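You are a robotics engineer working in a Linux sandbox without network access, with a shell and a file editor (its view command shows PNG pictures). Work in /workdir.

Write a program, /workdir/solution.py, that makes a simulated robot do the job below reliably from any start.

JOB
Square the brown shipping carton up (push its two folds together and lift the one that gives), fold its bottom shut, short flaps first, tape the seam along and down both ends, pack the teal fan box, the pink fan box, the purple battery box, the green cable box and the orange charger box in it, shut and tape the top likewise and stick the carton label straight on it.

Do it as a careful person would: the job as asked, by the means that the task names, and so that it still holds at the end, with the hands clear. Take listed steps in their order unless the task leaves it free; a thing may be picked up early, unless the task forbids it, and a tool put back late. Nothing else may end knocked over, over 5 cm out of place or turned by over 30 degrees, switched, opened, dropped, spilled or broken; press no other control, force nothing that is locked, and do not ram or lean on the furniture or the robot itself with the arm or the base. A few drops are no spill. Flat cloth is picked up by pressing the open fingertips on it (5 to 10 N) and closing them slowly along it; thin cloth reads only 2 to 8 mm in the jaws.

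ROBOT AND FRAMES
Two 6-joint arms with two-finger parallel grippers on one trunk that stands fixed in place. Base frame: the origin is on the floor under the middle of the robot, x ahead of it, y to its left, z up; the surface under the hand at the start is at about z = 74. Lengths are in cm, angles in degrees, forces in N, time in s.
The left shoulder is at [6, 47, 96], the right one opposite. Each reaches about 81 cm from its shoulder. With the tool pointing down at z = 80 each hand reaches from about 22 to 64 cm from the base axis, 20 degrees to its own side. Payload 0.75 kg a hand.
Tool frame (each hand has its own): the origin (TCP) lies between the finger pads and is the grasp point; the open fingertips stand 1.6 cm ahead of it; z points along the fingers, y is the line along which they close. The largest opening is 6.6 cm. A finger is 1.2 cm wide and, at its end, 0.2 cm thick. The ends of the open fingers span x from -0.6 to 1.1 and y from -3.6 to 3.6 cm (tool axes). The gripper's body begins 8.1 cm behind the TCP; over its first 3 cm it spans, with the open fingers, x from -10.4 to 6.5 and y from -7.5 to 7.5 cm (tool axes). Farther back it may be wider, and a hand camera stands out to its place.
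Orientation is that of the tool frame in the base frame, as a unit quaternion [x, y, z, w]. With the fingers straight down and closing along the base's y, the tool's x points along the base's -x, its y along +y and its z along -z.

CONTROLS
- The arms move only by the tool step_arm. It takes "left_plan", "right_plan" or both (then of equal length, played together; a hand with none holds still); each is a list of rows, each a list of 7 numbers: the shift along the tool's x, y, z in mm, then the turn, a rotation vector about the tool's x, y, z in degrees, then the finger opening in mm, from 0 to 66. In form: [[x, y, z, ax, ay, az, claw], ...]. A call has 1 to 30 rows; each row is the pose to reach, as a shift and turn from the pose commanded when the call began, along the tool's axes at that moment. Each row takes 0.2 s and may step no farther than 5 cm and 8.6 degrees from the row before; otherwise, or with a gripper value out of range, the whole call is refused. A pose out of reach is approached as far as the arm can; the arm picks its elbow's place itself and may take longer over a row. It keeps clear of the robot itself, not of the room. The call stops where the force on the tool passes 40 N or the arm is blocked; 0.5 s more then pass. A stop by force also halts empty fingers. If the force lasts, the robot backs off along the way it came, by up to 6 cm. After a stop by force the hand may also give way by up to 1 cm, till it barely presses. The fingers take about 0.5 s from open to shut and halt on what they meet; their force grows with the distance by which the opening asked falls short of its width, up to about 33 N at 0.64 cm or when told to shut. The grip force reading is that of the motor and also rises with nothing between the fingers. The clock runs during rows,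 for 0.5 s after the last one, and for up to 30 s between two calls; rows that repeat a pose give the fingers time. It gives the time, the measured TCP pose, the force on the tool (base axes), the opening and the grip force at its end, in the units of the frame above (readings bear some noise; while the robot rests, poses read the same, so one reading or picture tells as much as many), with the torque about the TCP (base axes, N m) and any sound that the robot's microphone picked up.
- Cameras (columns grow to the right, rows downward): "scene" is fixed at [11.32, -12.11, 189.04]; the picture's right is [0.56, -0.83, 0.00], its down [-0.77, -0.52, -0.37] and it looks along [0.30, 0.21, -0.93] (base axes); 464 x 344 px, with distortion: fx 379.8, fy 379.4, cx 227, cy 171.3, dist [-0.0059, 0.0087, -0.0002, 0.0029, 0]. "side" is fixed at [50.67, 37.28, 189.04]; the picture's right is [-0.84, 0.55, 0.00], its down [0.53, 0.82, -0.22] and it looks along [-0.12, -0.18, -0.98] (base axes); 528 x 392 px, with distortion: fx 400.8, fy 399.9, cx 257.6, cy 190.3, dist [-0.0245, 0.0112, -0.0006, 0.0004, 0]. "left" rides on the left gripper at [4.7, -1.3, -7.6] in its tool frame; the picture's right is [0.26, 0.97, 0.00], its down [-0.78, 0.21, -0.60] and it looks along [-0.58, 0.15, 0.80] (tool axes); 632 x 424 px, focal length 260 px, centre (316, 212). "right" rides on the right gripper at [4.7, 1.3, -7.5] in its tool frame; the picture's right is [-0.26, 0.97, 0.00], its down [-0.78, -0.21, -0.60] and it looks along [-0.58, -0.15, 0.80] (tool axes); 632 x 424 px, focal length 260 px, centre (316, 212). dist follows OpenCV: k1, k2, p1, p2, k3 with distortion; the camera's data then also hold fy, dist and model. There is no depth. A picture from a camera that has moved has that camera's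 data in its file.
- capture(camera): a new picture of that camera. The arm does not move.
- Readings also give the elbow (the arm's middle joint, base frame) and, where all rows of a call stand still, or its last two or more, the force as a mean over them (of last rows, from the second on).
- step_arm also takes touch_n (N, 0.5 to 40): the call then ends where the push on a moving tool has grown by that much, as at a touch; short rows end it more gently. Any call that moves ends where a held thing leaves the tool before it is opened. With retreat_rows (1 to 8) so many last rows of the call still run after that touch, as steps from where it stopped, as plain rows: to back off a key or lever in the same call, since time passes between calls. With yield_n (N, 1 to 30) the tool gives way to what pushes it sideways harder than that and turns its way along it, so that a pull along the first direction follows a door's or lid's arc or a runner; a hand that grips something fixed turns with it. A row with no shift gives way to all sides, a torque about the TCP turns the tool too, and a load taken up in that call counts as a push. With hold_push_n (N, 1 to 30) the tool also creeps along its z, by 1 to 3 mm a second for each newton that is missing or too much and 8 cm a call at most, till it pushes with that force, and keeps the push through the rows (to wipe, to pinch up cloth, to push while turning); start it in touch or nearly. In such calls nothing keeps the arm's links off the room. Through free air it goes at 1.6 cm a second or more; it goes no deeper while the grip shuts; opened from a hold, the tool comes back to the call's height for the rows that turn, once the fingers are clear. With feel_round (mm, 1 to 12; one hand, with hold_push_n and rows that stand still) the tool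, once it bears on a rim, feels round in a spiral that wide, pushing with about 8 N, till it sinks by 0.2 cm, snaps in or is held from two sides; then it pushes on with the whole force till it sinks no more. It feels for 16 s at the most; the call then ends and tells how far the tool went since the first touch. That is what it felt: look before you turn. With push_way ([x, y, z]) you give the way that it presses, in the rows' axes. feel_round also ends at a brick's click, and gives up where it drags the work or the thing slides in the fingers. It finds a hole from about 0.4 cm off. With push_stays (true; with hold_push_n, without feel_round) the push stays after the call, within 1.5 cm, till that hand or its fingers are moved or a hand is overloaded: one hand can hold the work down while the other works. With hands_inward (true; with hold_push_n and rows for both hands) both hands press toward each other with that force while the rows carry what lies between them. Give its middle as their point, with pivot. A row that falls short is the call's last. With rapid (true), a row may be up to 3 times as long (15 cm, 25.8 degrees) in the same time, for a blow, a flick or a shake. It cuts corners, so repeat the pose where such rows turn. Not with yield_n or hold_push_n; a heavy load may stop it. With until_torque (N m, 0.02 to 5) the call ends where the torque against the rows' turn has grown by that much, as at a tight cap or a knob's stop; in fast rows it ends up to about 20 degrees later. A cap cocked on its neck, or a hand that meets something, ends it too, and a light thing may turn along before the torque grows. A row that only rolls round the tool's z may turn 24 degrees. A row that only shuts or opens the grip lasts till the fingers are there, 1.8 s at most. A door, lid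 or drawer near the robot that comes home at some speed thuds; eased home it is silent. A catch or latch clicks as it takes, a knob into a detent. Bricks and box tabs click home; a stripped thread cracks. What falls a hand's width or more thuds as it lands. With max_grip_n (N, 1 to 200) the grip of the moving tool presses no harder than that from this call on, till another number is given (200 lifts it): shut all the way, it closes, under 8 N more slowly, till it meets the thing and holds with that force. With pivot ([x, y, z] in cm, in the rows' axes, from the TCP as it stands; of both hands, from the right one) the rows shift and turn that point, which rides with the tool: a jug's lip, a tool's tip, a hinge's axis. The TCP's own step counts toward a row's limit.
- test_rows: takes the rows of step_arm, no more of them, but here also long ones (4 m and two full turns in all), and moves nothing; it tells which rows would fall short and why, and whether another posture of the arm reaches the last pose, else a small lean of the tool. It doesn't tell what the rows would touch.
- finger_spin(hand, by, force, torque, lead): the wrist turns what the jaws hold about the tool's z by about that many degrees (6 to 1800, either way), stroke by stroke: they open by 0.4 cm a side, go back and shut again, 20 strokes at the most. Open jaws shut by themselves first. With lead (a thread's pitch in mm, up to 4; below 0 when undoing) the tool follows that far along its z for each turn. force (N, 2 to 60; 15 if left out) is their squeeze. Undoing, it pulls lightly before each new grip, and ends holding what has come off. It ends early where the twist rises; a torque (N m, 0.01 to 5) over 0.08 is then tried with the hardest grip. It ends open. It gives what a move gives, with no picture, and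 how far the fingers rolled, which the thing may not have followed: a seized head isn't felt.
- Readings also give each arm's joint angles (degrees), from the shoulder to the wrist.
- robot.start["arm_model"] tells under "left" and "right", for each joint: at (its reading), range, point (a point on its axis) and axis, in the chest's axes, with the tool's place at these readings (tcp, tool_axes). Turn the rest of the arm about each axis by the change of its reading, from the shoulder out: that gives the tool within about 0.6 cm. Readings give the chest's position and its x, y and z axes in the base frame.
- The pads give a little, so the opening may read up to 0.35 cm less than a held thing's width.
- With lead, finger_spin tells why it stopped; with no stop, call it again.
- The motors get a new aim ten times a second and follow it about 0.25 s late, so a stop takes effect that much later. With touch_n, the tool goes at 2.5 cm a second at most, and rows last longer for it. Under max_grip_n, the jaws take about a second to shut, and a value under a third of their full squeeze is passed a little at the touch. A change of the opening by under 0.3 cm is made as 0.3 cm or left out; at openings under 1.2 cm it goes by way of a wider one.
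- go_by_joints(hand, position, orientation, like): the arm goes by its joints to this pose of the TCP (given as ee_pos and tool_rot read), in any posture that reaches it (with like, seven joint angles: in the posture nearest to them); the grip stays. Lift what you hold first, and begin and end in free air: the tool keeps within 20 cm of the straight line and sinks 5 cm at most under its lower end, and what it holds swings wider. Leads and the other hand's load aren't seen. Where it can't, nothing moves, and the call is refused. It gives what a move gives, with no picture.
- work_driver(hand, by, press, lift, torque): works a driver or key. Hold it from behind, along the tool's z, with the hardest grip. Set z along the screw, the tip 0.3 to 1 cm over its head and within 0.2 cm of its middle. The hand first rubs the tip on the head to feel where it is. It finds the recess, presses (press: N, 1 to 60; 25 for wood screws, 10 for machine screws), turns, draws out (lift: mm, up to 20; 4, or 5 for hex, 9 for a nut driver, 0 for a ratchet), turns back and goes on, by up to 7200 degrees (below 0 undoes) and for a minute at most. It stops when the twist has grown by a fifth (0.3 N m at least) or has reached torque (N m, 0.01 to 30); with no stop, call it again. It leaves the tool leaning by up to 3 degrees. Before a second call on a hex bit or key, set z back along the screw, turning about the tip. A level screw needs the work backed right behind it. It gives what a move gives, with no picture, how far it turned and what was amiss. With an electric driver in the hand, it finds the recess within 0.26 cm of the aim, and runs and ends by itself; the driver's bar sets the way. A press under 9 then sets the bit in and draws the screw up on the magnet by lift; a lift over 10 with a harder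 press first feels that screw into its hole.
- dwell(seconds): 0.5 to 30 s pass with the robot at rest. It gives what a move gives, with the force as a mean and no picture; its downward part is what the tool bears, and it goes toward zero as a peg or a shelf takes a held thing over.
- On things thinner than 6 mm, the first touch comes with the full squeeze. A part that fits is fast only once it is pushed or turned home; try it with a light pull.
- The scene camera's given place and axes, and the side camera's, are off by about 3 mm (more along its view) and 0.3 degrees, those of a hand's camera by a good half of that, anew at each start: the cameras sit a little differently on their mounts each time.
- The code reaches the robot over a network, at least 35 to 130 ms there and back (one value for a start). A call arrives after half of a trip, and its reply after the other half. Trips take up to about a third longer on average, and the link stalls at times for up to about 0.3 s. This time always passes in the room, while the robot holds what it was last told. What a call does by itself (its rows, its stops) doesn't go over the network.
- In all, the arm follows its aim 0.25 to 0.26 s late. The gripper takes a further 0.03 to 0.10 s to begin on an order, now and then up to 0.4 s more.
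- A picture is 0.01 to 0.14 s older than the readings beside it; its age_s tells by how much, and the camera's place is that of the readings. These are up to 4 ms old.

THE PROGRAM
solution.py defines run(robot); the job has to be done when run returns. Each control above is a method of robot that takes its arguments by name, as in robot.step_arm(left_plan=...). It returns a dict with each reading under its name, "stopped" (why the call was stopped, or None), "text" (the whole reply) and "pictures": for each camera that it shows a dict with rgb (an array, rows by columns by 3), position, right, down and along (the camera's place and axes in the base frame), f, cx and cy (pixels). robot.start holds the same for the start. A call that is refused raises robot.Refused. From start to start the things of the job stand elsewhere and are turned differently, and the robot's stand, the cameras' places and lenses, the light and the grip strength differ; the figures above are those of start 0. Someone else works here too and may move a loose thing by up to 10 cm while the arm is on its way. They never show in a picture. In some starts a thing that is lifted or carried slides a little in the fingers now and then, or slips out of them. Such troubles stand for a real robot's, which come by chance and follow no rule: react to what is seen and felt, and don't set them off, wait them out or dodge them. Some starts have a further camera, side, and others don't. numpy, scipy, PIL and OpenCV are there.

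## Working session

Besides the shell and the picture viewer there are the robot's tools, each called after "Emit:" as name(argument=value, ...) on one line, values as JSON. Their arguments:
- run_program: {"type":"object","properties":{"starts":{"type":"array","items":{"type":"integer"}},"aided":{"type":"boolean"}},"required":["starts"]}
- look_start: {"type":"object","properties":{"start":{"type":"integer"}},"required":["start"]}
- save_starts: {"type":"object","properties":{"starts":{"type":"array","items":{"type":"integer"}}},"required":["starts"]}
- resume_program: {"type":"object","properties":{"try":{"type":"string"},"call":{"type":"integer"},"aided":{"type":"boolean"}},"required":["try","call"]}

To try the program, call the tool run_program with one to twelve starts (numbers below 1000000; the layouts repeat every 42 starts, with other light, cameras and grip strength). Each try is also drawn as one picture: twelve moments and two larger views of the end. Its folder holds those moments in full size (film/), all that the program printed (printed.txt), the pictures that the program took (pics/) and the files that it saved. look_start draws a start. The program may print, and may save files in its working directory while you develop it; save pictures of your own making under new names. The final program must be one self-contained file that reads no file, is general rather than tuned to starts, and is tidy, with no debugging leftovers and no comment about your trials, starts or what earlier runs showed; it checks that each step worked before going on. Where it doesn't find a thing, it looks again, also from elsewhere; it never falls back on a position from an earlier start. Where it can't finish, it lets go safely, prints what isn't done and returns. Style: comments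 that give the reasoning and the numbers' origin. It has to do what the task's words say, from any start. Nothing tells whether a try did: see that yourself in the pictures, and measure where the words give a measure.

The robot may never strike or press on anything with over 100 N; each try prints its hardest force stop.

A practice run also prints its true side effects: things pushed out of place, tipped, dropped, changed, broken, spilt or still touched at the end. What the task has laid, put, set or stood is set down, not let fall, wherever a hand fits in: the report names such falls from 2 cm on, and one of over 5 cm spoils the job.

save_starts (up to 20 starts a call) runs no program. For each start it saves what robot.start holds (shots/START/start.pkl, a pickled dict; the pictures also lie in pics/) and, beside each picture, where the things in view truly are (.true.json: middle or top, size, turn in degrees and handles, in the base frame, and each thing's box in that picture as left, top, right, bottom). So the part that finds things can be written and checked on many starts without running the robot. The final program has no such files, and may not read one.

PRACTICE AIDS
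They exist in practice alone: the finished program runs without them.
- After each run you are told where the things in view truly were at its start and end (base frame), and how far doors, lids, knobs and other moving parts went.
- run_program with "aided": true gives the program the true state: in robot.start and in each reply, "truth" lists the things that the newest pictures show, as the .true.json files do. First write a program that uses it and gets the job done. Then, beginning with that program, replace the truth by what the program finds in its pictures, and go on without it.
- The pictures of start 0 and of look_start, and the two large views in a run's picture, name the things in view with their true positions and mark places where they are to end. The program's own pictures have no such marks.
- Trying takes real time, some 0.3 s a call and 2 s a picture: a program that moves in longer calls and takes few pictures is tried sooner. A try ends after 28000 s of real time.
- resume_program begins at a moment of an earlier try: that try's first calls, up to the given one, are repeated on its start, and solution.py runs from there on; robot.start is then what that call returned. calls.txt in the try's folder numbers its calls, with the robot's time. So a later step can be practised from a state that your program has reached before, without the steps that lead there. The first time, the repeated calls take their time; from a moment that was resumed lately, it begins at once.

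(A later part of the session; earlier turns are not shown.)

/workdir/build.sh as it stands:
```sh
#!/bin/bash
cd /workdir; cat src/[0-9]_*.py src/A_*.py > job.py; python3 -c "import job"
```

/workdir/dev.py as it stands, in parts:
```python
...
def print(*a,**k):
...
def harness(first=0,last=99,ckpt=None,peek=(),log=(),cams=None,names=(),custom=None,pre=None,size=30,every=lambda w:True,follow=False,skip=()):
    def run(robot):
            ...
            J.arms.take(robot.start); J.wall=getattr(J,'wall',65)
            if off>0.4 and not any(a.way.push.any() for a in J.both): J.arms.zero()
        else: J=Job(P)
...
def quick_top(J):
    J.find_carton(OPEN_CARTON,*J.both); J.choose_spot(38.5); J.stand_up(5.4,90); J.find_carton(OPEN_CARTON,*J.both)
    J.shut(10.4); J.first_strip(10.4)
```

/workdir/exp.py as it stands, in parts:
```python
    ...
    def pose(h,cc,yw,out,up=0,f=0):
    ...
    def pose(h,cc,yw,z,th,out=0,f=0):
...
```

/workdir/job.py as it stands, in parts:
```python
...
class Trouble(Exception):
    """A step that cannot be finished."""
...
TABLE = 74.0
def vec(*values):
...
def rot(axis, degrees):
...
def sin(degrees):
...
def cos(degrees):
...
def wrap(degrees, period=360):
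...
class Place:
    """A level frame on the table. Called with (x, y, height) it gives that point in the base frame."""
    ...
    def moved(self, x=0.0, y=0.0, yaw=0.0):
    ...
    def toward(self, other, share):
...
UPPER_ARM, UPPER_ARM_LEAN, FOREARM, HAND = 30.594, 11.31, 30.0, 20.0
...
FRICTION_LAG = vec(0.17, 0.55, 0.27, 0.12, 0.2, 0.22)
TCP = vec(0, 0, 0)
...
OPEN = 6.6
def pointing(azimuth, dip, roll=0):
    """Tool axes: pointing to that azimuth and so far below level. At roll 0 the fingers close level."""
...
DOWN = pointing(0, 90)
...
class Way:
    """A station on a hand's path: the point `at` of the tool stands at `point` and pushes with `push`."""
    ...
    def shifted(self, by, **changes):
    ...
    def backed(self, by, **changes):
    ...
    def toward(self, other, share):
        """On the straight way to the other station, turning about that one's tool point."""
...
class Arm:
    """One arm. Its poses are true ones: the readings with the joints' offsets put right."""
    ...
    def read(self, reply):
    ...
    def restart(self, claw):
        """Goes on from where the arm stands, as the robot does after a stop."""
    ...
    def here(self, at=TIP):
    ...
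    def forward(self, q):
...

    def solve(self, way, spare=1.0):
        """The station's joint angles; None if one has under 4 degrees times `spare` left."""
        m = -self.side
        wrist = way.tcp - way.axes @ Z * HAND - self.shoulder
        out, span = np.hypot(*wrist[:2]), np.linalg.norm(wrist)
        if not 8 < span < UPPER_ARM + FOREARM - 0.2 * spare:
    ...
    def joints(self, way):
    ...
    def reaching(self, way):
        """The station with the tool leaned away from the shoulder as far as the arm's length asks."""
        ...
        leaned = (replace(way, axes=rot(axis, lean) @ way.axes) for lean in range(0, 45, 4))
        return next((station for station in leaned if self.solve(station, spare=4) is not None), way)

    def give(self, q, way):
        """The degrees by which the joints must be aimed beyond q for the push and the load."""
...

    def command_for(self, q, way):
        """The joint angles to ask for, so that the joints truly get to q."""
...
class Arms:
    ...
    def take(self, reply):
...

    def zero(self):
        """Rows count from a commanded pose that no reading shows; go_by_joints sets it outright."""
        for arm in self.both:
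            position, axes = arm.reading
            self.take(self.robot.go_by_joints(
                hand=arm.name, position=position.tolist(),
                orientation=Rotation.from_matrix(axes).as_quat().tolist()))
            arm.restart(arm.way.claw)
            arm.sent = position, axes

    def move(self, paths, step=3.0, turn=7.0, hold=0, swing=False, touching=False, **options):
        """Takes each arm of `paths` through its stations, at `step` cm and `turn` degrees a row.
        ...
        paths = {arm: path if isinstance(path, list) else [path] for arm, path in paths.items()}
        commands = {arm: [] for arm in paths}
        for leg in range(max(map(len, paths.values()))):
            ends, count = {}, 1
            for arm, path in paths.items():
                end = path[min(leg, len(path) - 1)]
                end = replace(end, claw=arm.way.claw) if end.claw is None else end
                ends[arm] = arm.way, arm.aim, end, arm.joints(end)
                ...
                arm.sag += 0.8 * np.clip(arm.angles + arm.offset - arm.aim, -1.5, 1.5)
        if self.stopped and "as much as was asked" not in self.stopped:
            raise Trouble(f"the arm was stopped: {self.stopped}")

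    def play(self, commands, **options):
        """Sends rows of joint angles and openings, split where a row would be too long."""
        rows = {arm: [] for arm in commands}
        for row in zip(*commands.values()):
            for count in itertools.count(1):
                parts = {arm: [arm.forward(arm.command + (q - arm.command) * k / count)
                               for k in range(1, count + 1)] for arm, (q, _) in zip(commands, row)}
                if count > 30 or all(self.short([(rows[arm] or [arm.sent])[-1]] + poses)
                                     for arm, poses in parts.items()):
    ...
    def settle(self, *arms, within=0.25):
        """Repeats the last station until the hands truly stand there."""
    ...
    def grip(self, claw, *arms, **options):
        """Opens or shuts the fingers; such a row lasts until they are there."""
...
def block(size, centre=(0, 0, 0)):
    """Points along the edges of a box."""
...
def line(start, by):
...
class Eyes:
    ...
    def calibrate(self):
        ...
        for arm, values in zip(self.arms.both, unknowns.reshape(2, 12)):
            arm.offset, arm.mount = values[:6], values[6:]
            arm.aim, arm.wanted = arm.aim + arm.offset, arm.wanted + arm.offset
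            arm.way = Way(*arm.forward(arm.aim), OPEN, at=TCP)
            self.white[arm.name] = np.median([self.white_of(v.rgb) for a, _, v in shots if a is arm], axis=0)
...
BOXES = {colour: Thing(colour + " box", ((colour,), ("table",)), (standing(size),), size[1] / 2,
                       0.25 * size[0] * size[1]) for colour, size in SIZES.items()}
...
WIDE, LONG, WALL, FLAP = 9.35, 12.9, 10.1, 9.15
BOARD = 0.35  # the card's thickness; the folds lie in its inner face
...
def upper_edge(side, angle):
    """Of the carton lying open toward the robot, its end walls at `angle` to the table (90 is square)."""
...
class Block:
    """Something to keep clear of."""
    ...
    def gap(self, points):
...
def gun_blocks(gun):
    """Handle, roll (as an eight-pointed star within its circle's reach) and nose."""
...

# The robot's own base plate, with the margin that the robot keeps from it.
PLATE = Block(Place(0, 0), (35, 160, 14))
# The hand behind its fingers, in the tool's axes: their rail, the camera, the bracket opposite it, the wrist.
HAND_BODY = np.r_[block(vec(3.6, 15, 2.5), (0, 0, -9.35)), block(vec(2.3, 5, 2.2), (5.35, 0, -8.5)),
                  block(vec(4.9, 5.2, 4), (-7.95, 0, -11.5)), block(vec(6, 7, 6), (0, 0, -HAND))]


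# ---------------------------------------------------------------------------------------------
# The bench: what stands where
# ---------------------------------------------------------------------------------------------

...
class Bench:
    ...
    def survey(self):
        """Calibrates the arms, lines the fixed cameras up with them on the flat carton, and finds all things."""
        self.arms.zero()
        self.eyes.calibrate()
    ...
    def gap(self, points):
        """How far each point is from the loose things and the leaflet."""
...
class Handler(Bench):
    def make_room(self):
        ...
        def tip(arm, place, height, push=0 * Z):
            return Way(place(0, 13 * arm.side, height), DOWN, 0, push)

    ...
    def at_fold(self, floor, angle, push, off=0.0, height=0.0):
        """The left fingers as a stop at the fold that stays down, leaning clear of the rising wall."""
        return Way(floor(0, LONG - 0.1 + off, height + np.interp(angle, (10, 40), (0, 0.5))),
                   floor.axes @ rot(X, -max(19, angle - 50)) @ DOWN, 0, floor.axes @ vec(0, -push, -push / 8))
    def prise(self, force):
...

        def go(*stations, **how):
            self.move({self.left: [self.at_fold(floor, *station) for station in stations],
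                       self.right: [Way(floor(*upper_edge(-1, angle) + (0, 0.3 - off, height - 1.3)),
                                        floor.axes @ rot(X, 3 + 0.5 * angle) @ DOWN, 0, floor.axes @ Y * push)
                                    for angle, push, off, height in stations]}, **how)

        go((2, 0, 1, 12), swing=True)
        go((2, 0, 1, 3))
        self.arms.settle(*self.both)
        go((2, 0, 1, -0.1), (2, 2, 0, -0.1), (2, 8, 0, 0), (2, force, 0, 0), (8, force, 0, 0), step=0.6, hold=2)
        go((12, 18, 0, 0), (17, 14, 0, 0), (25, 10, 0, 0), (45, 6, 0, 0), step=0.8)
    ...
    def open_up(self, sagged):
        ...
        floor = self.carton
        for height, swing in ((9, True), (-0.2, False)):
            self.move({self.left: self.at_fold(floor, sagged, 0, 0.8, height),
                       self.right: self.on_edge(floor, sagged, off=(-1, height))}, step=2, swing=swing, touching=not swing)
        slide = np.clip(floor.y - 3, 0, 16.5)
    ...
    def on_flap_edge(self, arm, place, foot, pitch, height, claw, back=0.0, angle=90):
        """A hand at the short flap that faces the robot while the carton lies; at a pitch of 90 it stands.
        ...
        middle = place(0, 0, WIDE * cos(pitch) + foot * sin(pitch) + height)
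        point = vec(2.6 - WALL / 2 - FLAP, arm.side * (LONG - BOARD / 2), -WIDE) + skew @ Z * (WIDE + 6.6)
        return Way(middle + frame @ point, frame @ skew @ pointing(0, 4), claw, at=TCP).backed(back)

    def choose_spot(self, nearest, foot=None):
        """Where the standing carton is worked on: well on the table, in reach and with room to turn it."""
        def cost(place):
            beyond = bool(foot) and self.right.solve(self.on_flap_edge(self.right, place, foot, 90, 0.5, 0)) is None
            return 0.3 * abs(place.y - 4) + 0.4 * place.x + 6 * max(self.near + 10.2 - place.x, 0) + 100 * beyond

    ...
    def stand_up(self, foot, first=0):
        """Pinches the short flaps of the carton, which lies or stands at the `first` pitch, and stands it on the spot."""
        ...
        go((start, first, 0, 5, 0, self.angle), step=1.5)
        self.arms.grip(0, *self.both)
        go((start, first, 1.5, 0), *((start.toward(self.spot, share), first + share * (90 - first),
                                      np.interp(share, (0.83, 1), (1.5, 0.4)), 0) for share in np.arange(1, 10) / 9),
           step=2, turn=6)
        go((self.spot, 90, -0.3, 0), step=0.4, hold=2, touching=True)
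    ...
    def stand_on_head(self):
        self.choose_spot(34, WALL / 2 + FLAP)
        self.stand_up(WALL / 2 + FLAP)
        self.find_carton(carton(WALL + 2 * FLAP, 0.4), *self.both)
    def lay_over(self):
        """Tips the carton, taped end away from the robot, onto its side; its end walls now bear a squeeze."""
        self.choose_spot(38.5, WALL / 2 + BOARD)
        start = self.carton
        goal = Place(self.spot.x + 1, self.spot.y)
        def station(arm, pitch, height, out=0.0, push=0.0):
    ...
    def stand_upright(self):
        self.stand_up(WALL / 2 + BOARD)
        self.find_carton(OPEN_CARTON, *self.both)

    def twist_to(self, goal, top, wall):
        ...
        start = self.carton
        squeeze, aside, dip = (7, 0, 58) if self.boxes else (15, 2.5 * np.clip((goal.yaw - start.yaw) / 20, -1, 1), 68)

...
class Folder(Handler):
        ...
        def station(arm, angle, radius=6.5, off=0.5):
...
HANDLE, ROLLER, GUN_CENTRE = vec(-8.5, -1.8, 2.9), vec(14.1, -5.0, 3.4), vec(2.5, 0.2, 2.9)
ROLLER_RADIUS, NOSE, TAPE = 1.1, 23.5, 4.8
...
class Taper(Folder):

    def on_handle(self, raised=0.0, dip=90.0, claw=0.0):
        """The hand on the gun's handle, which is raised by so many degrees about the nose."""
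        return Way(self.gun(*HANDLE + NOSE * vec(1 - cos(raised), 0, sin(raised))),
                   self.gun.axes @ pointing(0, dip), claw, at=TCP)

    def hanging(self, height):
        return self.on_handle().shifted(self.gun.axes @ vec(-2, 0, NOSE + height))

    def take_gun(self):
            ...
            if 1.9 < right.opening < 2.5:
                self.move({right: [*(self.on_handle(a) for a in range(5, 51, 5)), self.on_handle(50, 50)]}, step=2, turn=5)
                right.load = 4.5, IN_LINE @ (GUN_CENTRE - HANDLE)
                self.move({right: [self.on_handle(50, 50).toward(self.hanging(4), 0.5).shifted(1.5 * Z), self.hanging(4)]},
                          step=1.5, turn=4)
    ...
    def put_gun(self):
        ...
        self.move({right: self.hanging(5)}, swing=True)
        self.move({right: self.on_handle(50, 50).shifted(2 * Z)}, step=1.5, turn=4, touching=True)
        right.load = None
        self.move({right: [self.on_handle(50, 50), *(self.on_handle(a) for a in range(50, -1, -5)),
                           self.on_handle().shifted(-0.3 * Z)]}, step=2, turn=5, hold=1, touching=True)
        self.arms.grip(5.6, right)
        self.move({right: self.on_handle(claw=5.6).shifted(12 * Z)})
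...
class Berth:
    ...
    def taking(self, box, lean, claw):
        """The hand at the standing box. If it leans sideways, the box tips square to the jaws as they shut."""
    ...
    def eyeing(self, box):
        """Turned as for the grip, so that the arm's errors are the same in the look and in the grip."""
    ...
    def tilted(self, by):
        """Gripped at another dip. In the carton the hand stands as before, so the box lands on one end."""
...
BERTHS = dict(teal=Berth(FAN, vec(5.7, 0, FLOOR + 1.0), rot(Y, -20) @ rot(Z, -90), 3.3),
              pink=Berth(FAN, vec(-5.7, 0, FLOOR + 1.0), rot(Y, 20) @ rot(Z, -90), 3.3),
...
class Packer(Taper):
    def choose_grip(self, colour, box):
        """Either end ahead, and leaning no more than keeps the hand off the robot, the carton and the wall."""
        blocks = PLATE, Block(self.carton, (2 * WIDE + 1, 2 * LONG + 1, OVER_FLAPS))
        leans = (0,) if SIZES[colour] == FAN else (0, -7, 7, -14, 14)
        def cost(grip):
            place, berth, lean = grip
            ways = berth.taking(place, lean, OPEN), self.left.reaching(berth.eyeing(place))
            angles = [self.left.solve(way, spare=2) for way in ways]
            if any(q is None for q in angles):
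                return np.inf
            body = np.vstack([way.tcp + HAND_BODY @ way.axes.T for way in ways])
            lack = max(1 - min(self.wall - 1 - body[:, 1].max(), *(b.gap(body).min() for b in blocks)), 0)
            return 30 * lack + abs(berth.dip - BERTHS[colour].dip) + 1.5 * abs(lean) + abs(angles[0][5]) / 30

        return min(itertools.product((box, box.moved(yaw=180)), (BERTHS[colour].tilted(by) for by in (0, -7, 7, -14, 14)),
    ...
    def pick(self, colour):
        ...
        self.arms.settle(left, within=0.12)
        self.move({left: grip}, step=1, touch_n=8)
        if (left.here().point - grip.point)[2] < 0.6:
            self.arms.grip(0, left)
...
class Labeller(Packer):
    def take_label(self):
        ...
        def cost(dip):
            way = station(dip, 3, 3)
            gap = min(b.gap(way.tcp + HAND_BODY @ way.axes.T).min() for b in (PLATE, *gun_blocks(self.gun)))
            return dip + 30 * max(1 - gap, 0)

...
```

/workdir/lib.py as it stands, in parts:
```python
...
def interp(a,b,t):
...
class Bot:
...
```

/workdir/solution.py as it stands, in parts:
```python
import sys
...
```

```bash
cd /workdir && python3 - <<'EOF'
import re
def sub(path,a,b,n=1):
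    s=open(path).read(); assert s.count(a)>=1,(path,a); assert n!=1 or s.count(a)==1,(path,a,s.count(a)); open(path,'w').write(s.replace(a,b))
p='src/1_arms.py'
sub(p,'''    def zero(self):
        """Rows count from a commanded pose that no reading shows; go_by_joints sets it outright."""
        for arm in self.both:
            position, axes = arm.reading
            self.take(self.robot.go_by_joints(
                hand=arm.name, position=position.tolist(),
                orientation=Rotation.from_matrix(axes).as_quat().tolist()))
            arm.restart(arm.way.claw)
            arm.sent = position, axes
''','''    def go_by_joints(self, arm, pose, angles):
        self.take(self.robot.go_by_joints(
            hand=arm.name, position=pose[0].tolist(), orientation=Rotation.from_matrix(pose[1]).as_quat().tolist(),
            like=np.insert(angles, 2, 0).tolist()))
        arm.restart(arm.way.claw)
        if not self.stopped:
            arm.sent, arm.command = pose, angles

    def zero(self, *arms):
        """Rows count from a commanded pose that no reading shows; go_by_joints sets it outright."""
        for arm in arms:
            self.go_by_joints(arm, arm.reading, arm.angles)
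''')
sub(p,'''        commands = {arm: [] for arm in paths}
        for leg''','''        commands = {arm: [] for arm in paths}
        for arm, path in paths.items():
            if path[0].cocked != arm.way.cocked:  # rows do not take the wrist through its straight position
                angles = arm.asked(path[0])
                self.go_by_joints(arm, arm.forward(angles), angles)
        for leg''')
sub(p,'''    def command_for(self, q, way):''','''    def asked(self, way):
        """About the angles that are asked for at this station; by these the robot keeps clear of itself."""
        return self.joints(way) - self.offset - self.sag

    def command_for(self, q, way):''')
sub(p,'''        if self.stopped and "as much as was asked" not in self.stopped:
            raise Trouble(f"the arm was stopped: {self.stopped}")
''','''        if self.stopped and "as much as was asked" not in self.stopped:
            why = self.stopped
            if "out of reach" in why:
                self.zero(*paths)
            raise Trouble(f"the arm was stopped: {why}")

    def touch(self, arm, way, force, step):
        """Goes toward the station until the hand meets something, and tells how far above it that is."""
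        self.move({arm: way}, step=step, touching=True, touch_n=force)
        return (arm.here(way.at).point - way.point)[2]
''')
sub('src/4_bench.py','self.arms.zero()','self.arms.zero(*self.both)')
sub('dev.py','J.arms.zero()','J.arms.zero(*J.both)')
sub('src/2_eyes.py','''            arm.offset, arm.mount = values[:6], values[6:]
            arm.aim, arm.wanted = arm.aim + arm.offset, arm.wanted + arm.offset
''','''            arm.aim, arm.wanted = (q + values[:6] - arm.offset for q in (arm.aim, arm.wanted))
            arm.offset, arm.mount = values[:6], values[6:]
''')
sub('src/3_things.py','''# The robot's own base plate, with the margin that the robot keeps from it.
PLATE = Block(Place(0, 0), (35, 160, 14))
''','''# The robot's own base plate and the arms' pedestals on it, with the margin that the robot keeps from them.
BASE = [Block(Place(0, 0), (35, 160, 9.7)), *(Block(Place(0, y), (35, 28, 14)) for y in (-47, 47))]
''')
sub('src/3_things.py','''block(vec(6, 7, 6), (0, 0, -HAND))]
''','''block(vec(6, 7, 6), (0, 0, -HAND))]


def clearance(tcp, axes, blocks):
    return min(b.gap(tcp + HAND_BODY @ axes.T).min() for b in blocks)
''')
sub('src/8_pack.py','blocks = PLATE, Block','blocks = *BASE, Block')
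sub('src/9_label.py','''            gap = min(b.gap(way.tcp + HAND_BODY @ way.axes.T).min() for b in (PLATE, *gun_blocks(self.gun)))
            return dip + 30 * max(1 - gap, 0)''','''            if any(right.solve(station(dip, 3, back, height), spare=2) is None for back, height in ((0, 0), (3, 8))):
                return np.inf
            return dip + 30 * max(1 - clearance(way.tcp, way.axes, BASE + gun_blocks(self.gun)), 0)''')
sub('src/8_pack.py','''        self.move({left: grip}, step=1, touch_n=8)
        if (left.here().point - grip.point)[2] < 0.6:''','''        if self.arms.touch(left, grip, 8, step=1) < 0.6:''')
p='src/7_tape.py'
sub(p,'''        self.move({right: [self.on_handle(50, 50), *(self.on_handle(a) for a in range(50, -1, -5)),
                           self.on_handle().shifted(-0.3 * Z)]}, step=2, turn=5, hold=1, touching=True)
''','''        self.move({right: [self.on_handle(50, 50), *(self.on_handle(a) for a in range(50, 4, -5))]},
                  step=2, turn=5, touching=True)
        for _ in range(3):
            if self.arms.touch(right, self.on_handle().shifted(-0.6 * Z), 10, step=0.25) < 1.2:
                break
''')
p='src/5_carton.py'
sub(p,'''        return Way(floor(0, LONG - 0.1 + off, height + np.interp(angle, (10, 40), (0, 0.5))),''',
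'''        return Way(floor(0, LONG - 0.1 + off, self.level[self.left] + height + np.interp(angle, (10, 40), (0, 0.5))),''')
sub(p,'''        def go(*stations, **how):
            self.move({self.left: [self.at_fold(floor, *station) for station in stations],
                       self.right: [Way(floor(*upper_edge(-1, angle) + (0, 0.3 - off, height - 1.3)),
                                        floor.axes @ rot(X, 3 + 0.5 * angle) @ DOWN, 0, floor.axes @ Y * push)
                                    for angle, push, off, height in stations]}, **how)

        go((2, 0, 1, 12), swing=True)
        go((2, 0, 1, 3))
        self.arms.settle(*self.both)
        go((2, 0, 1, -0.1), (2, 2, 0, -0.1), (2, 8, 0, 0),''','''        def station(arm, angle, push, off, height):
            if arm is self.left:
                return self.at_fold(floor, angle, push, off, height)
            return Way(floor(*upper_edge(-1, angle) + (0, 0.3 - off, self.level[arm] + height - 1.3)),
                       floor.axes @ rot(X, 3 + 0.5 * angle) @ DOWN, 0, floor.axes @ Y * push)

        def go(*stations, **how):
            self.move({arm: [station(arm, *numbers) for numbers in stations] for arm in self.both}, **how)

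        self.level = dict.fromkeys(self.both, 0.0)
        go((2, 0, 1, 12), swing=True)
        go((2, 0, 1, 2))
        self.arms.settle(*self.both)
        for arm in self.both:
            self.level[arm] = self.arms.touch(arm, station(arm, 2, 0, 1, -1), 6, step=0.2) - 1
            self.move({arm: station(arm, 2, 0, 1, 0.3)}, touching=True)
        print('level', np.round(list(self.level.values()), 2))
        go((2, 0, 1, 0), (2, 2, 0, 0), (2, 8, 0, 0),''')
sub(p,'for height, swing in ((9, True), (-0.2, False)):','for height, swing in ((9, True), (2, False), (0.1, False)):')
sub(p,'''step=2, swing=swing, touching=not swing)''','''step=2, swing=swing, touching=height < 1)''')
sub(p,'''        point = vec(2.6 - WALL / 2 - FLAP, arm.side * (LONG - BOARD / 2), -WIDE) + skew @ Z * (WIDE + 6.6)
        return Way(middle + frame @ point, frame @ skew @ pointing(0, 4), claw, at=TCP).backed(back)
''','''        point = vec(2.6 - WALL / 2 - FLAP - back, arm.side * (LONG - BOARD / 2), -WIDE) + skew @ Z * (WIDE + 6.9)
        return Way(middle + frame @ point, frame @ skew @ pointing(0, self.dip + 2 * back), claw, at=TCP)

    def choose_dip(self):
        """The flattest grip on the lying carton's flaps at which the hands' cameras clear the base plate."""
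        for self.dip in range(3, 16, 2):
            ways = {arm: self.on_flap_edge(arm, self.carton, 0, 0, -0.3, 0, 0, self.angle) for arm in self.both}
            if all(clearance(*arm.forward(arm.asked(way)), BASE) > 0.3 for arm, way in ways.items()):
                return
''')
sub(p,'''        self.choose_spot(34, WALL / 2 + FLAP)
''','''        self.choose_dip()
        self.choose_spot(34, WALL / 2 + FLAP)
''')
sub(p,'''        self.stand_up(WALL / 2 + BOARD)
''','''        self.choose_dip()
        self.stand_up(WALL / 2 + BOARD)
''')
sub(p,'''        self.choose_spot(38.5, WALL / 2 + BOARD)
''','''        self.dip = 3
        self.choose_spot(38.5, WALL / 2 + BOARD)
''')
sub(p,'''        self.arms.grip(0, *self.both)
        go((start, first, 1.5, 0),''','''        self.arms.grip(0, *self.both)
        if not all(0.1 < arm.opening < 0.5 for arm in self.both):
            raise Trouble("the fingers missed the carton's flaps")
        go((start, first, 1.5, 0),''')
sub(p,'''            beyond = bool(foot) and self.right.solve(self.on_flap_edge(self.right, place, foot, 90, 0.5, 0)) is None
''','''            beyond = any(arm.solve(self.on_flap_edge(arm, place, foot, 90, 0.5, 0), spare=2) is None for arm in self.both)
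''')
sub(p,'def choose_spot(self, nearest, foot=None):','def choose_spot(self, nearest, foot):')
sub('dev.py','J.choose_spot(38.5);','J.dip=3; J.choose_spot(38.5,5.4);')
EOF
./go.sh "0,18,names=('label',)"; grep -n "PLATE" job.py
```

```text
(no output)
```

```bash
cd /workdir && python3 - <<'EOF'
s=open('dry.py').read()
s=s.replace("if f.filename.endswith('job.py') and f.function not in('move',","if f.function not in('check','dry','mapstar','worker','move',")
s=s.replace("for f in inspect.stack(0)[2:]","for f in inspect.stack(0)[2:9]")
open('dry.py','w').write(s)
EOF
time python3 dry.py 13
```

```text
13
   ['34,4/5', '38,4/3']
gun-lefthand r lay_strip:1389 1 13:0.1
gun-lefthand r lay_strip:1390 1 13:-0.5
hands l twist_to:1195 1 13:-0.4
hands r twist_to:1195 1 13:-0.4
leaf l twist_to:1195 1 13:-0.3
real	0m7.492s
user	0m7.489s
sys	0m0.161s
```

```bash
cd /workdir && time python3 dry.py | cut -c1-200
```

```text
1
   ['40,2/3', '40,4/3']
   FAIL 4 the right hand does not reach [ 61. -28.  94.] take_gun:1319<tape_right_end:1408<first_strip:1425
   FAIL 6 the right hand does not reach [ 61. -28.  94.] take_gun:1319<tape_right_end:1408<second_strip:1431
   FAIL 12 the left hand does not reach [49. 55. 83.] pick:1530<pack:86
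   FAIL 15 the right hand does not reach [ 61. -28.  94.] take_gun:1319<tape_right_end:1408<first_strip:1425
   FAIL 17 the right hand does not reach [ 61. -28.  94.] take_gun:1319<tape_right_end:1408<second_strip:1431
4
   ['34,4/5', '38,4/3']
   FAIL 12 the left hand does not reach [24. 39. 91.] pick:1530<pack:86
6
   ['34,4/5', '38,4/3']
   FAIL 11 the left hand does not reach [27. 37. 77.] touch:40<pick:1532<pack:86
9
   ['34,4/5', '38,4/3']
   FAIL 13 the left hand does not reach [77. 16. 79.] pick:1530<pack:86
14
   ['34,4/5', '38,4/3']
   FAIL 12 the left hand does not reach [43. 53. 82.] pick:1530<pack:86multiprocessing.pool.RemoteTraceback: 
"""
Traceback (most recent call last):
  File "/workdir/dry.py", line 92, in dry
    spots=[]; J=D(); fails=[]
                ~^^
  File "/workdir/dry.py", line 71, in __init__
    self.carton,self.gun,self.label=P(d['flat']),P(d['gun']),P(d['label']); self.boxes={c:P(d[c]) for c in BOXES}
                                                                                          ~^^^^^^
  File "/workdir/dry.py", line 15, in <lambda>
    P=lambda p:Place(float(p.x),float(p.y),float(p.yaw))
                           ^^^
AttributeError: 'NoneType' object has no attribute 'x'
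"""

The above exception was the direct cause of the following exception:

Traceback (most recent call last):
  File "/workdir/dry.py", line 106, in <module>
    for s,spots,fails,warn in Pool(2).imap(partial(dry,noise=int(os.environ.get('N',0))),S):
                              ~~~~~~~~~~~~^^^^^^^^^^^^^^^^^^^^^^^^^^^^^^^^^^^^^^^^^^^^^^^^^
AttributeError: 'NoneType' object has no attribute 'x'

real	1m17.432s
user	2m31.860s
sys	0m1.079s
```

```bash
cd /workdir && python3 - <<'EOF'
import pickle,glob,json,sys
from job import *
L=pickle.load(open('tmp/layouts.pkl','rb'))
for s in range(42):
    T={}
    for k in (s,s+42):
        for f in glob.glob(f'shots/{k}/**/*.true.json',recursive=True):
            j=json.load(open(f)); j=j if isinstance(j,list) else j.get('things',j)
            for t in j: T.setdefault(t['name'],t)
    if s==0: print([ (n,t.get('size')) for n,t in T.items()])
    for c in BOXES:
        t=[t for n,t in T.items() if n.startswith(c)]
        p=L[s][c]
        if not t: print(s,c,'no truth',p); continue
        t=t[0]; xy=t.get('centre',t.get('top'))
        if p is None or np.hypot(p.x-xy[0],p.y-xy[1])>2:
            print(s,c,p,xy,t['yaw'],t.get('size'))
            L[s][c]=Place(xy[0],xy[1],wrap(t['yaw']+(0 if t['size'][0]>t['size'][1] else 90),180))
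    for k in('gun','label','flat'):
        if L[s][k] is None: print(s,k,'none')
pickle.dump(L,open('tmp/layouts.pkl','wb'))
EOF
```

```text
[('brown shipping carton', [25.0, 10.1, 0.4]), ('teal fan box', [18.4, 5.9, 6.6]), ('brown shipping carton inside', [23.8, 16.8]), ('pink fan box', [18.4, 5.9, 6.6]), ('purple battery box', [7.2, 4.0, 2.4]), ('green cable box', [7.2, 4.0, 2.4]), ('orange charger box', [7.0, 4.2, 3.4]), ('carton label', [7.6, 11.4, 0.0]), ('brown shipping carton back bottom flap', None), ('brown shipping carton back wall', None), ('brown shipping carton front bottom flap', None), ('brown shipping carton left bottom flap', None), ('brown shipping carton back top flap', None), ('brown shipping carton left wall', None), ('brown shipping carton front top flap', None), ('red tape gun', [30.7, 12.5, 5.8])]
9 orange Place(x=np.float64(74.86953786004315), y=np.float64(12.632029669053827), yaw=np.float64(54.293962064854895)) [50.3, 54.1, 75.7] -92.0 [7.0, 4.2, 3.4]
20 green None [38.2, 48.9, 75.2] 84.0 [7.2, 4.0, 2.4]
21 pink Place(x=np.float64(55.59428681775444), y=np.float64(54.66279495614943), yaw=np.float64(21.05225256482528)) [51.7, 56.1, 77.3] -19.0 [18.4, 5.9, 6.6]
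33 orange Place(x=np.float64(74.8239784102937), y=np.float64(7.469244953729477), yaw=np.float64(72.14167558045332)) [31.8, 45.1, 75.7] -123.0 [7.0, 4.2, 3.4]
```

```bash
cd /workdir && cat > ed.py <<'EOF'
def sub(path,a,b):
    path=[p for p in __import__('glob').glob(f'/workdir/src/{path}_*.py')][0] if len(path)==1 else path
    s=open(path).read(); assert s.count(a)==1,(path,a,s.count(a)); open(path,'w').write(s.replace(a,b))
EOF
python3 - <<'EOF'
from ed import sub
sub('7','''    def on_handle(self, raised=0.0, dip=90.0, claw=0.0):
        """The hand on the gun's handle, which is raised by so many degrees about the nose."""
        return Way(self.gun(*HANDLE + NOSE * vec(1 - cos(raised), 0, sin(raised))),
                   self.gun.axes @ pointing(0, dip), claw, at=TCP)
''','''    def on_handle(self, raised=0.0, claw=0.0):
        """The hand on the gun's handle, which is raised about the nose; at 50 degrees they are in line."""
        return Way(self.gun(*HANDLE + NOSE * vec(1 - cos(raised), 0, sin(raised))),
                   self.gun.axes @ pointing(0, np.interp(raised, (10, 50), (90, 50))), claw, at=TCP)
''')
sub('7','''[*(self.on_handle(a) for a in range(5, 51, 5)), self.on_handle(50, 50)]}, step=2, turn=5)''','''[self.on_handle(a) for a in range(4, 53, 4)]}, step=2, turn=5)''')
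sub('7','''[self.on_handle(50, 50).toward(self.hanging(4), 0.5)''','''[self.on_handle(50).toward(self.hanging(4), 0.5)''')
sub('7','''self.on_handle(50, 50).shifted(2 * Z)''','''self.on_handle(50).shifted(2 * Z)''')
sub('7','''[self.on_handle(50, 50), *(self.on_handle(a) for a in range(50, 4, -5))]},
                  step=2, turn=5, touching=True)''','''[self.on_handle(a) for a in range(50, 5, -4)]}, step=2, turn=5, touching=True)''')
sub('8','''            ways = berth.taking(place, lean, OPEN), self.left.reaching(berth.eyeing(place))
            angles = [self.left.solve(way, spare=2) for way in ways]
            if any(q is None for q in angles):
                return np.inf
''','''            way = berth.taking(place, lean, OPEN)
            ways = way, *map(self.left.reaching, (way.backed(5), way.shifted(10 * Z), berth.eyeing(place)))
            angles = [self.left.solve(way, spare=2) for way in ways]
            if any(q is None for q in angles) or np.ptp(angles, axis=0).max() > 120:
                return np.inf
''')
EOF
./build.sh; time python3 dry.py | cut -c1-200
```

```text
1
   ['40,2/3', '40,4/3']
   FAIL 12 the left hand does not reach [51. 55. 85.] pick:1530<pack:86
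30
   []
   FAIL 1 the right hand does not reach [51.  2. 86.] make_room:960<square:1068
base r take_gun:1316 1 4:-0.4
base r put_gun:1335 1 4:-0.4
carton l approach:78<pick:1526 4 12:-0.4 5:0.1 16:0.2 28:0.3
gun r prise:1010 29 23:-2.2 12:-2.0 36:-1.8 38:-1.8 14:-1.6 24:-1.6 29:-1.5
gun r take_label:1606 1 10:-0.2
gun-feeder r take_gun:1321 3 9:-0.3 13:0.1 33:0.2
gun-lefthand r lay_strip:1388 41 0:0.1 1:0.1 2:0.1 3:0.1 4:0.1 5:0.1 6:0.1
gun-lefthand r lay_strip:1389 41 0:-0.5 1:-0.5 2:-0.5 3:-0.5 4:-0.5 5:-0.5 6:-0.5
hands l twist_to:1195 41 41:-0.8 0:-0.4 2:-0.4 3:-0.4 4:-0.4 5:-0.4 6:-0.4
hands r twist_to:1195 41 41:-0.8 0:-0.4 2:-0.4 3:-0.4 4:-0.4 5:-0.4 6:-0.4
jump l lift:1515<pack:86 5 6:-40.1 33:-29.2 29:-28.2 2:-27.5 12:-25.2
jump l pick:1532 1 6:-30.0
leaf l twist_to:1193 6 17:-2.7 28:-2.7 33:-0.9 0:0.1 9:0.1 15:0.1
leaf l twist_to:1194 6 17:-3.5 28:-3.5 33:-1.5 0:-0.5 9:-0.5 15:-0.5
leaf l twist_to:1195 11 17:-4.3 28:-4.3 33:-2.3 0:-1.3 9:-1.3 15:-1.3 4:-0.3
leaf l pick:1530 2 28:-2.9 3:-0.3
leaf l pick:1532 3 28:-3.2 3:-1.0 12:-0.2
leaf l lift:1515<pack:86 3 28:-3.2 3:-0.7 12:-0.3
leaf r twist_to:1196 2 17:-0.0 28:-0.0
leaf l approach:78<pick:1526 1 28:-1.0
orange l prise:1010 2 16:-0.5 28:-0.3
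pink l prise:1010 7 2:-0.1 5:0.0 11:0.0 10:0.1 28:0.1 41:0.1 31:0.2
purple l prise:1010 7 29:-1.6 3:-1.3 37:-0.5 27:-0.4 6:-0.1 32:0.0 23:0.4
straightwrist l pick:1530 10 6:9.6 24:10.3 0:11.0 3:11.2 4:11.2 20:11.5 33:11.5
straightwrist l pick:1532 25 6:1.4 24:2.2 3:3.6 4:3.7 20:4.2 15:4.5 17:4.5
straightwrist l lift:1515<pack:86 16 6:5.8 29:7.5 33:7.9 24:8.3 8:8.8 4:9.3 3:9.4
teal l prise:1010 19 36:-2.0 0:-1.1 26:-1.1 4:-0.9 7:-0.2 9:-0.1 20:-0.1
teal l prise:1011 7 26:-0.5 0:0.3 4:0.4 20:0.4 36:0.4 9:0.5 35:0.5
teal l prise:1015 8 9:-0.2 36:-0.2 4:-0.0 15:0.2 0:0.3 1:0.3 26:0.3
wall l approach:78<pick:1526 2 0:-1.2 3:-0.8
wall l pick:1530 2 0:-1.0 3:-0.7
wall l pick:1532 2 0:-1.0 3:-0.2
wall l lift:1515<pack:86 2 0:-1.0 3:-0.1
real	2m29.198s
user	4m47.265s
sys	0m1.715s
```

```bash
cd /workdir && for n in 960 1010 1011 1015 1193 1194 1195 1196 1316 1321 1388 1389 1530 1606; do echo "$n: $(sed -n ${n}p job.py | cut -c1-170)"; done; python3 - <<'EOF'
import pickle
from PIL import Image
L=pickle.load(open('tmp/layouts.pkl','rb'))
print([(s,int(L[s]['leaf'])) for s in range(42)])
for s in (30,28,17): print(s,{k:(tuple(round(float(x)) for x in vars(v).values()) if hasattr(v,'x') else v) for k,v in L[s].items()})
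import glob
W=Image.new('RGB',(1392,688+0))
for i,s in enumerate((17,28,30)):
    W.paste(Image.open(glob.glob(f'shots/{s}/pics/*scene.png')[0]),(464*i,0))
    W.paste(Image.open(glob.glob(f'shots/{s}/pics/*right.png')[0]).resize((464,344)),(464*i,344))
W.save('tmp/a.png')
EOF
```

```text
960:             self.move({arm: tip(arm, now, 12) for arm in self.both}, swing=True)
1010:         go((2, 0, 1, 0), (2, 2, 0, 0), (2, 8, 0, 0), (2, force, 0, 0), (8, force, 0, 0), step=0.6, hold=2)
1011:         go((12, 18, 0, 0), (17, 14, 0, 0), (25, 10, 0, 0), (45, 6, 0, 0), step=0.8)
1015:             go((62, 5, 0, 0), (45, 2, 0, 0), (30, 0, 0, 0), (15, 0, 1.3, 0), step=1.5, touching=True)
1193:         go((start, 2, 7), swing=True)
1194:         go((start, 2.5, 4.5), (start, 2))
1195:         go(*((start.toward(goal, share), 0, 0, squeeze) for share in np.linspace(0, 1, 10)), step=1.3)
1196:         go((goal, 1.2), (goal, 2, 4), (goal, 2, 7))
1316:             self.move({right: self.on_handle(claw=5.6)}, step=1.5)
1321:                 self.move({right: [self.on_handle(50).toward(self.hanging(4), 0.5).shifted(1.5 * Z), self.hanging(4)]},
1388:         roll((start, high + 2, 45))
1389:         stretches = [roll((start, high + 0.5, 45), (start - 2, high - 0.8, 45, 0, 8), (start - 4, high - 0.8, 45, -2, 8), step=0.8)]
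1530:         self.move({left: left.reaching(grip.backed(berth.depth + 1.5))})
1606:         self.move({right: [station(dip, 3), station(dip, 1.8, 0, 0.3), station(dip, 0, 0, 0.9)]}, step=1, hold=4, touching=True)
[(0, 60), (1, 66), (2, 66), (3, 66), (4, 61), (5, 67), (6, 61), (7, 65), (8, 66), (9, 60), (10, 64), (11, 65), (12, 66), (13, 61), (14, 65), (15, 60), (16, 68), (17, 57), (18, 64), (19, 63), (20, 65), (21, 66), (22, 66), (23, 66), (24, 66), (25, 69), (26, 63), (27, 65), (28, 57), (29, 69), (30, 73), (31, 65), (32, 66), (33, 59), (34, 66), (35, 61), (36, 61), (37, 69), (38, 71), (39, 64), (40, 66), (41, 76)]
30 {'flat': (52, 15, -6), 'gun': (52, -16, -8), 'label': (50, -30, -31), 'teal': (62, 45, 3), 'pink': (63, 60, 24), 'purple': (44, 42, -6), 'green': (45, 49, -12), 'orange': (36, 56, -84), 'edge': np.float64(29.0), 'leaf': np.float64(73.0)}
28 {'flat': (41, 7, 23), 'gun': (43, -20, -2), 'label': (40, -41, 35), 'teal': (57, 26, 90), 'pink': (41, 53, -87), 'purple': (32, 59, 65), 'green': (52, 57, -66), 'orange': (39, 39, -14), 'edge': np.float64(19.0), 'leaf': np.float64(57.0)}
17 {'flat': (35, 3, -4), 'gun': (48, -28, 0), 'label': (58, -41, -7), 'teal': (49, 32, 3), 'pink': (52, 47, -63), 'purple': (28, 32, -45), 'green': (26, 43, -89), 'orange': (37, 48, -46), 'edge': np.float64(19.0), 'leaf': np.float64(57.0)}
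```

View /workdir/tmp/a.png

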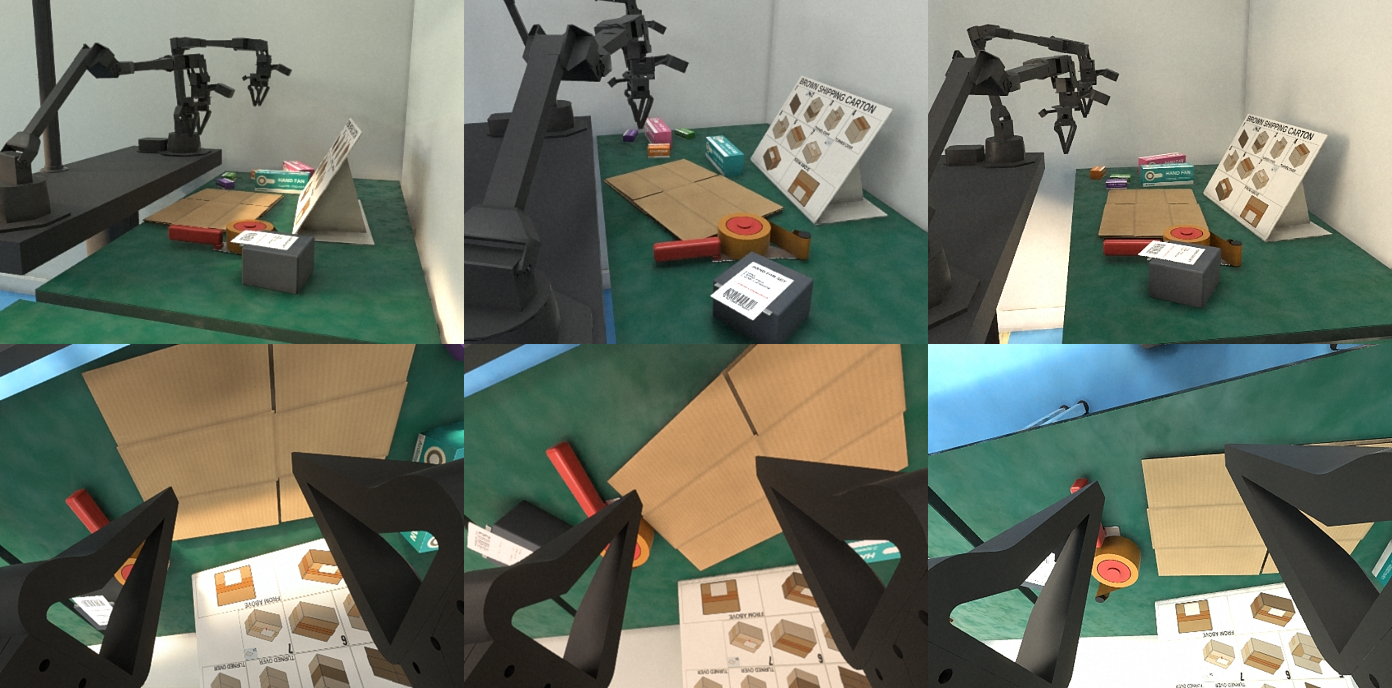

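```bash
cd /workdir && python3 - <<'EOF'
from ed import sub
s=open('dry.py').read()
s=s.replace("'leaf':Block(Place(d['leaf']+6,5),(12,42,28)).gap(b).min()}","'leaf':np.max([.87*(d['leaf']+.55*(b[:,2]-TABLE)-b[:,0]),np.abs(b[:,1]-3)-19,b[:,2]-TABLE-28],axis=0).min()}")
s=s.replace("arm.angles=q-FRICTION_LAG*arm.sense-(arm.give(q,arm.way) if arm.way.push.any() else 0); arm.opening=c","arm.angles=AIM.get(q.tobytes(),q); arm.opening=c")
s=s.replace("def site():","AIM={}\n_cf=Arm.command_for\ndef cf(self,q,way):\n    c=_cf(self,q,way); AIM[c.tobytes()]=q; return c\nArm.command_for=cf\ndef site():")
s=s.replace("            G['hands']=","            cm=[a_.forward(a_.command) for a_ in J.both]; cb=[t+np.vstack([HAND_BODY,FING(a_.opening)])@R.T for (t,R),a_ in zip(cm,J.both)]\n            G['hands-asked']=np.linalg.norm(cb[0][:,None]-cb[1],axis=2).min()-1.5; G['base-asked']=min(k.gap(cb[a is J.right]).min() for k in BASE)\n            G['hands']=")
s=s.replace("max(d['edge'],22),d['leaf'],65","max(d['edge'],22),d['leaf'],66")
open('dry.py','w').write(s)
sub('5','return Way(place(0, 13 * arm.side, height), DOWN, 0, push)','return arm.reaching(Way(place(0, 13 * arm.side, height), DOWN, 0, push))')
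sub('5','/ 20, -1, 1), 68)','/ 20, -1, 1), 65)')
sub('3','''

def clearance(tcp, axes, blocks):
    return min(b.gap(tcp + HAND_BODY @ axes.T).min() for b in blocks)
''','''

def clearance(tcp, axes, blocks):
    return min(b.gap(tcp + HAND_BODY @ axes.T).min() for b in blocks)


def clears_base(arm, way):
    return clearance(*arm.forward(arm.asked(way)), BASE) > 0.3
''')
sub('5','''            ways = {arm: self.on_flap_edge(arm, self.carton, 0, 0, -0.3, 0, 0, self.angle) for arm in self.both}
            if all(clearance(*arm.forward(arm.asked(way)), BASE) > 0.3 for arm, way in ways.items()):
''','''            if all(clears_base(arm, self.on_flap_edge(arm, self.carton, 0, 0, -0.3, 0, 0, self.angle)) for arm in self.both):
''')
sub('7','''        return Way(self.gun(*HANDLE + NOSE * vec(1 - cos(raised), 0, sin(raised))),
                   self.gun.axes @ pointing(0, np.interp(raised, (10, 50), (90, 50))), claw, at=TCP)
''','''        for lean in range(0, 21, 4):
            way = Way(self.gun(*HANDLE + NOSE * vec(1 - cos(raised), 0, sin(raised))),
                      self.gun.axes @ pointing(0, np.interp(raised, (10, 50), (90 + lean, 50))), claw, at=TCP)
            if clears_base(self.right, way):
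                break
        return way
''')
sub('7','''        return self.on_handle().shifted(self.gun.axes @ vec(-2, 0, NOSE + height))''','''        return Way(self.gun(*HANDLE + (-2, 0, NOSE + height)), self.gun.axes @ DOWN, 0, at=TCP)''')
sub('8','''            return 30 * lack + abs(berth.dip - BERTHS[colour].dip) + 1.5 * abs(lean) + abs(angles[0][5]) / 30
''','''            straight = max(20 - min(q[4] for q in angles), 0)  # a straight wrist spins at the least move
            return 30 * lack + straight + abs(berth.dip - BERTHS[colour].dip) + 1.5 * abs(lean) + abs(angles[0][5]) / 30
''')
EOF
./build.sh; cat > tmp/t1.py <<'EOF'
import sys; sys.path.insert(0,'/workdir')
from dry import *
import dry
a=Arm('left')
for s,c in ((1,'green'),(6,'purple'),(4,'green'),(24,'purple')):
    box=L[s][c]; print(s,c,box)
    for place in (box,box.moved(yaw=180)):
        for by in (0,-14,14):
            b=BERTHS[c].tilted(by); w=b.taking(place,0,6.6)
            print('  ',round(place.yaw),by,[None if q is None else q[2:].round() for q in map(a.solve,(w,*map(a.reaching,(w.backed(5),w.shifted(10*Z),b.eyeing(place)))))])
EOF
python3 tmp/t1.py | sed 's/array//g; s/  */ /g'
```

```text
1 green Place(x=np.float64(45.28054246540958), y=np.float64(55.75770939804137), yaw=np.float64(-7.412386553835148))
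 -7 0 [([121., 17., 21., -38.]), ([123., 13., 28., -35.]), ([118., 9., 38., -30.]), ([126., 9., 52., -35.])]
 -7 -14 [([ 131., 96., 13., -119.]), ([135., 69., 15., -94.]), ([129., 36., 22., -57.]), ([143., 32., 38., -64.])]
 -7 14 [([109., 1., 40., -21.]), ([108., 0., 48., -21.]), ([106., 0., 56., -20.]), ([105., 0., 71., -22.])]
 173 0 [([ 94., -5., 62., 165.]), ([ 130., -57., 8., -139.]), ([ 91., -5., 76., 164.]), ([ 54., -4., 101., 165.])]
 173 -14 [([ 79., -8., 81., 167.]), ([ 71., -7., 90., 167.]), ([ 77., -8., 93., 166.]), None]
 173 14 [([107., -0., 43., 161.]), ([106., -0., 51., 161.]), ([104., -0., 58., 160.]), ([ 84., -0., 78., 162.])]
6 purple Place(x=np.float64(26.1997585918716), y=np.float64(37.27861593934388), yaw=np.float64(5.8349475979464955))
 6 0 [([157., -74., 10., 114.]), ([158., -29., 21., 71.]), ([152., -17., 36., 54.]), ([149., -15., 68., 71.])]
 6 -14 [None, ([166., -80., 26., 138.]), ([160., -47., 32., 92.]), ([157., -29., 74., 117.])]
 6 14 [([149., -2., 20., 33.]), ([147., -1., 33., 33.]), ([144., -1., 47., 33.]), ([137., -1., 72., 39.])]
 186 0 [([ 138., 10., 39., -163.]), ([158., 46., 15., 155.]), ([ 134., 7., 61., -159.]), ([154., 27., 64., 155.])]
 186 -14 [([ 128., 13., 55., -168.]), ([152., 44., 24., 149.]), ([155., 35., 36., 159.]), ([143., 26., 66., 154.])]
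 186 14 [([ 147., 1., 23., -150.]), ([ 146., 1., 36., -150.]), ([ 143., 1., 49., -149.]), ([ 125., 0., 70., -154.])]
4 green Place(x=np.float64(22.68338124752096), y=np.float64(35.65527734096698), yaw=np.float64(-14.767713212902578))
 -15 0 [([ 163., -112., 7., 138.]), ([164., -24., 18., 51.]), ([157., -12., 35., 35.]), ([153., -12., 73., 55.])]
 -15 -14 [None, ([174., -96., 21., 141.]), ([166., -40., 28., 71.]), ([162., -26., 88., 122.])]
 -15 14 [([153., -1., 18., 21.]), ([152., -1., 33., 20.]), ([148., -0., 47., 20.]), ([141., -0., 74., 25.])]
 165 0 [([ 141., 6., 38., -170.]), ([ 138., 5., 50., -169.]), ([ 138., 4., 61., -167.]), ([155., 21., 66., 155.])]
 165 -14 [None, ([155., 30., 21., 157.]), ([ 129., 6., 73., -171.]), ([145., 18., 66., 159.])]
 165 14 [([ 152., 1., 20., -162.]), ([ 150., 1., 35., -161.]), ([ 147., 0., 49., -161.]), ([ 129., 0., 71., -164.])]
24 purple Place(x=np.float64(31.008951663738625), y=np.float64(33.0265734729265), yaw=np.float64(-0.9643904002273445))
 -1 0 [([145., -45., 12., 78.]), ([146., -24., 22., 58.]), ([141., -15., 34., 46.]), ([142., -13., 59., 56.])]
 -1 -14 [([ 152., -119., 22., 159.]), ([156., -85., 21., 129.]), ([150., -48., 26., 84.]), ([154., -34., 59., 96.])]
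 -1 14 [([136., -1., 27., 30.]), ([135., -1., 37., 29.]), ([132., -1., 48., 29.]), ([128., -1., 69., 33.])]
 179 0 [([ 124., 8., 46., -163.]), ([149., 53., 12., 147.]), ([154., 51., 15., 150.]), ([ 95., 5., 85., -162.])]
 179 -14 [([ 113., 11., 63., -167.]), ([142., 45., 22., 149.]), ([ 111., 10., 78., -164.]), ([ 75., 8., 101., -165.])]
 179 14 [([ 134., 1., 29., -153.]), ([ 133., 1., 40., -153.]), ([ 130., 1., 50., -153.]), ([ 113., 0., 71., -156.])]
```

```bash
cd /workdir && python3 - <<'EOF'
from ed import sub
sub('1','''        return next((station for station in leaned if self.solve(station, spare=4) is not None), way)''',
'''        return next((s for s in leaned if np.linalg.norm(self.wrist(s)) < UPPER_ARM + FOREARM - 0.8), way)''')
sub('1','''        wrist = way.tcp - way.axes @ Z * HAND - self.shoulder
''','''        wrist = self.wrist(way)
''')
sub('1','''    def solve(self, way, spare=1.0):''','''    def wrist(self, way):
        return way.tcp - way.axes @ Z * HAND - self.shoulder

    def solve(self, way, spare=1.0):''')
sub('8','straight = max(20 - min(q[4] for q in angles), 0)','straight = 3 * max(16 - min(q[4] for q in angles), 0)')
EOF
./build.sh; time N=1 python3 dry.py | cut -c1-200
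```

```text
30
   []
   FAIL 1 the right hand does not reach [43.  2. 75.] make_room:971<square:1075
base r take_gun:1326 1 4:-1.1
base r take_gun:1329 1 4:-0.9
base r put_gun:1345 1 4:-1.1
base r put_gun:1348 1 4:-0.8
base l pick:1541 1 4:-0.8
base l pick:1543 1 4:-1.6
base l lift:1526<pack:93 1 4:-1.6
base-asked l pick:1543 2 4:-2.1 0:0.1
base-asked r take_gun:1326 1 4:-1.6
base-asked r take_gun:1329 1 4:-1.3
base-asked r put_gun:1345 1 4:-1.7
base-asked r put_gun:1348 1 4:-1.0
base-asked l pick:1541 1 4:-1.3
base-asked l lift:1526<pack:93 1 4:-1.7
carton l approach:85<pick:1537 6 12:-0.6 16:0.2 5:0.3 28:0.3 1:0.4 38:0.5
gun-feeder r take_gun:1331 2 9:-0.6 17:0.1
gun-lefthand r aim_gun:87 34 37:-0.6 2:-0.4 17:-0.4 26:-0.4 40:-0.4 5:-0.3 7:-0.3
gun-lefthand r lay_strip:1399 29 37:-0.4 2:-0.3 17:-0.3 40:-0.3 5:-0.2 7:-0.2 15:-0.2
gun-lefthand r lay_strip:1398 23 37:-0.1 2:0.0 5:0.1 7:0.1 15:0.1 17:0.1 23:0.1
hands-asked l twist_to:1201 36 10:-0.2 37:-0.1 6:0.0 12:-0.0 13:-0.0 19:-0.0 20:-0.0
hands-asked r twist_to:1201 36 10:-0.2 37:-0.1 6:0.0 12:-0.0 13:-0.0 19:-0.0 20:-0.0
wall l approach:85<pick:1537 2 0:-0.5 3:0.2
wall l pick:1541 2 0:-0.4 3:0.3
wall l pick:1543 1 0:-0.1
wall l lift:1526<pack:93 1 0:-0.1
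real	3m25.421s
user	6m35.692s
sys	0m1.867s
```

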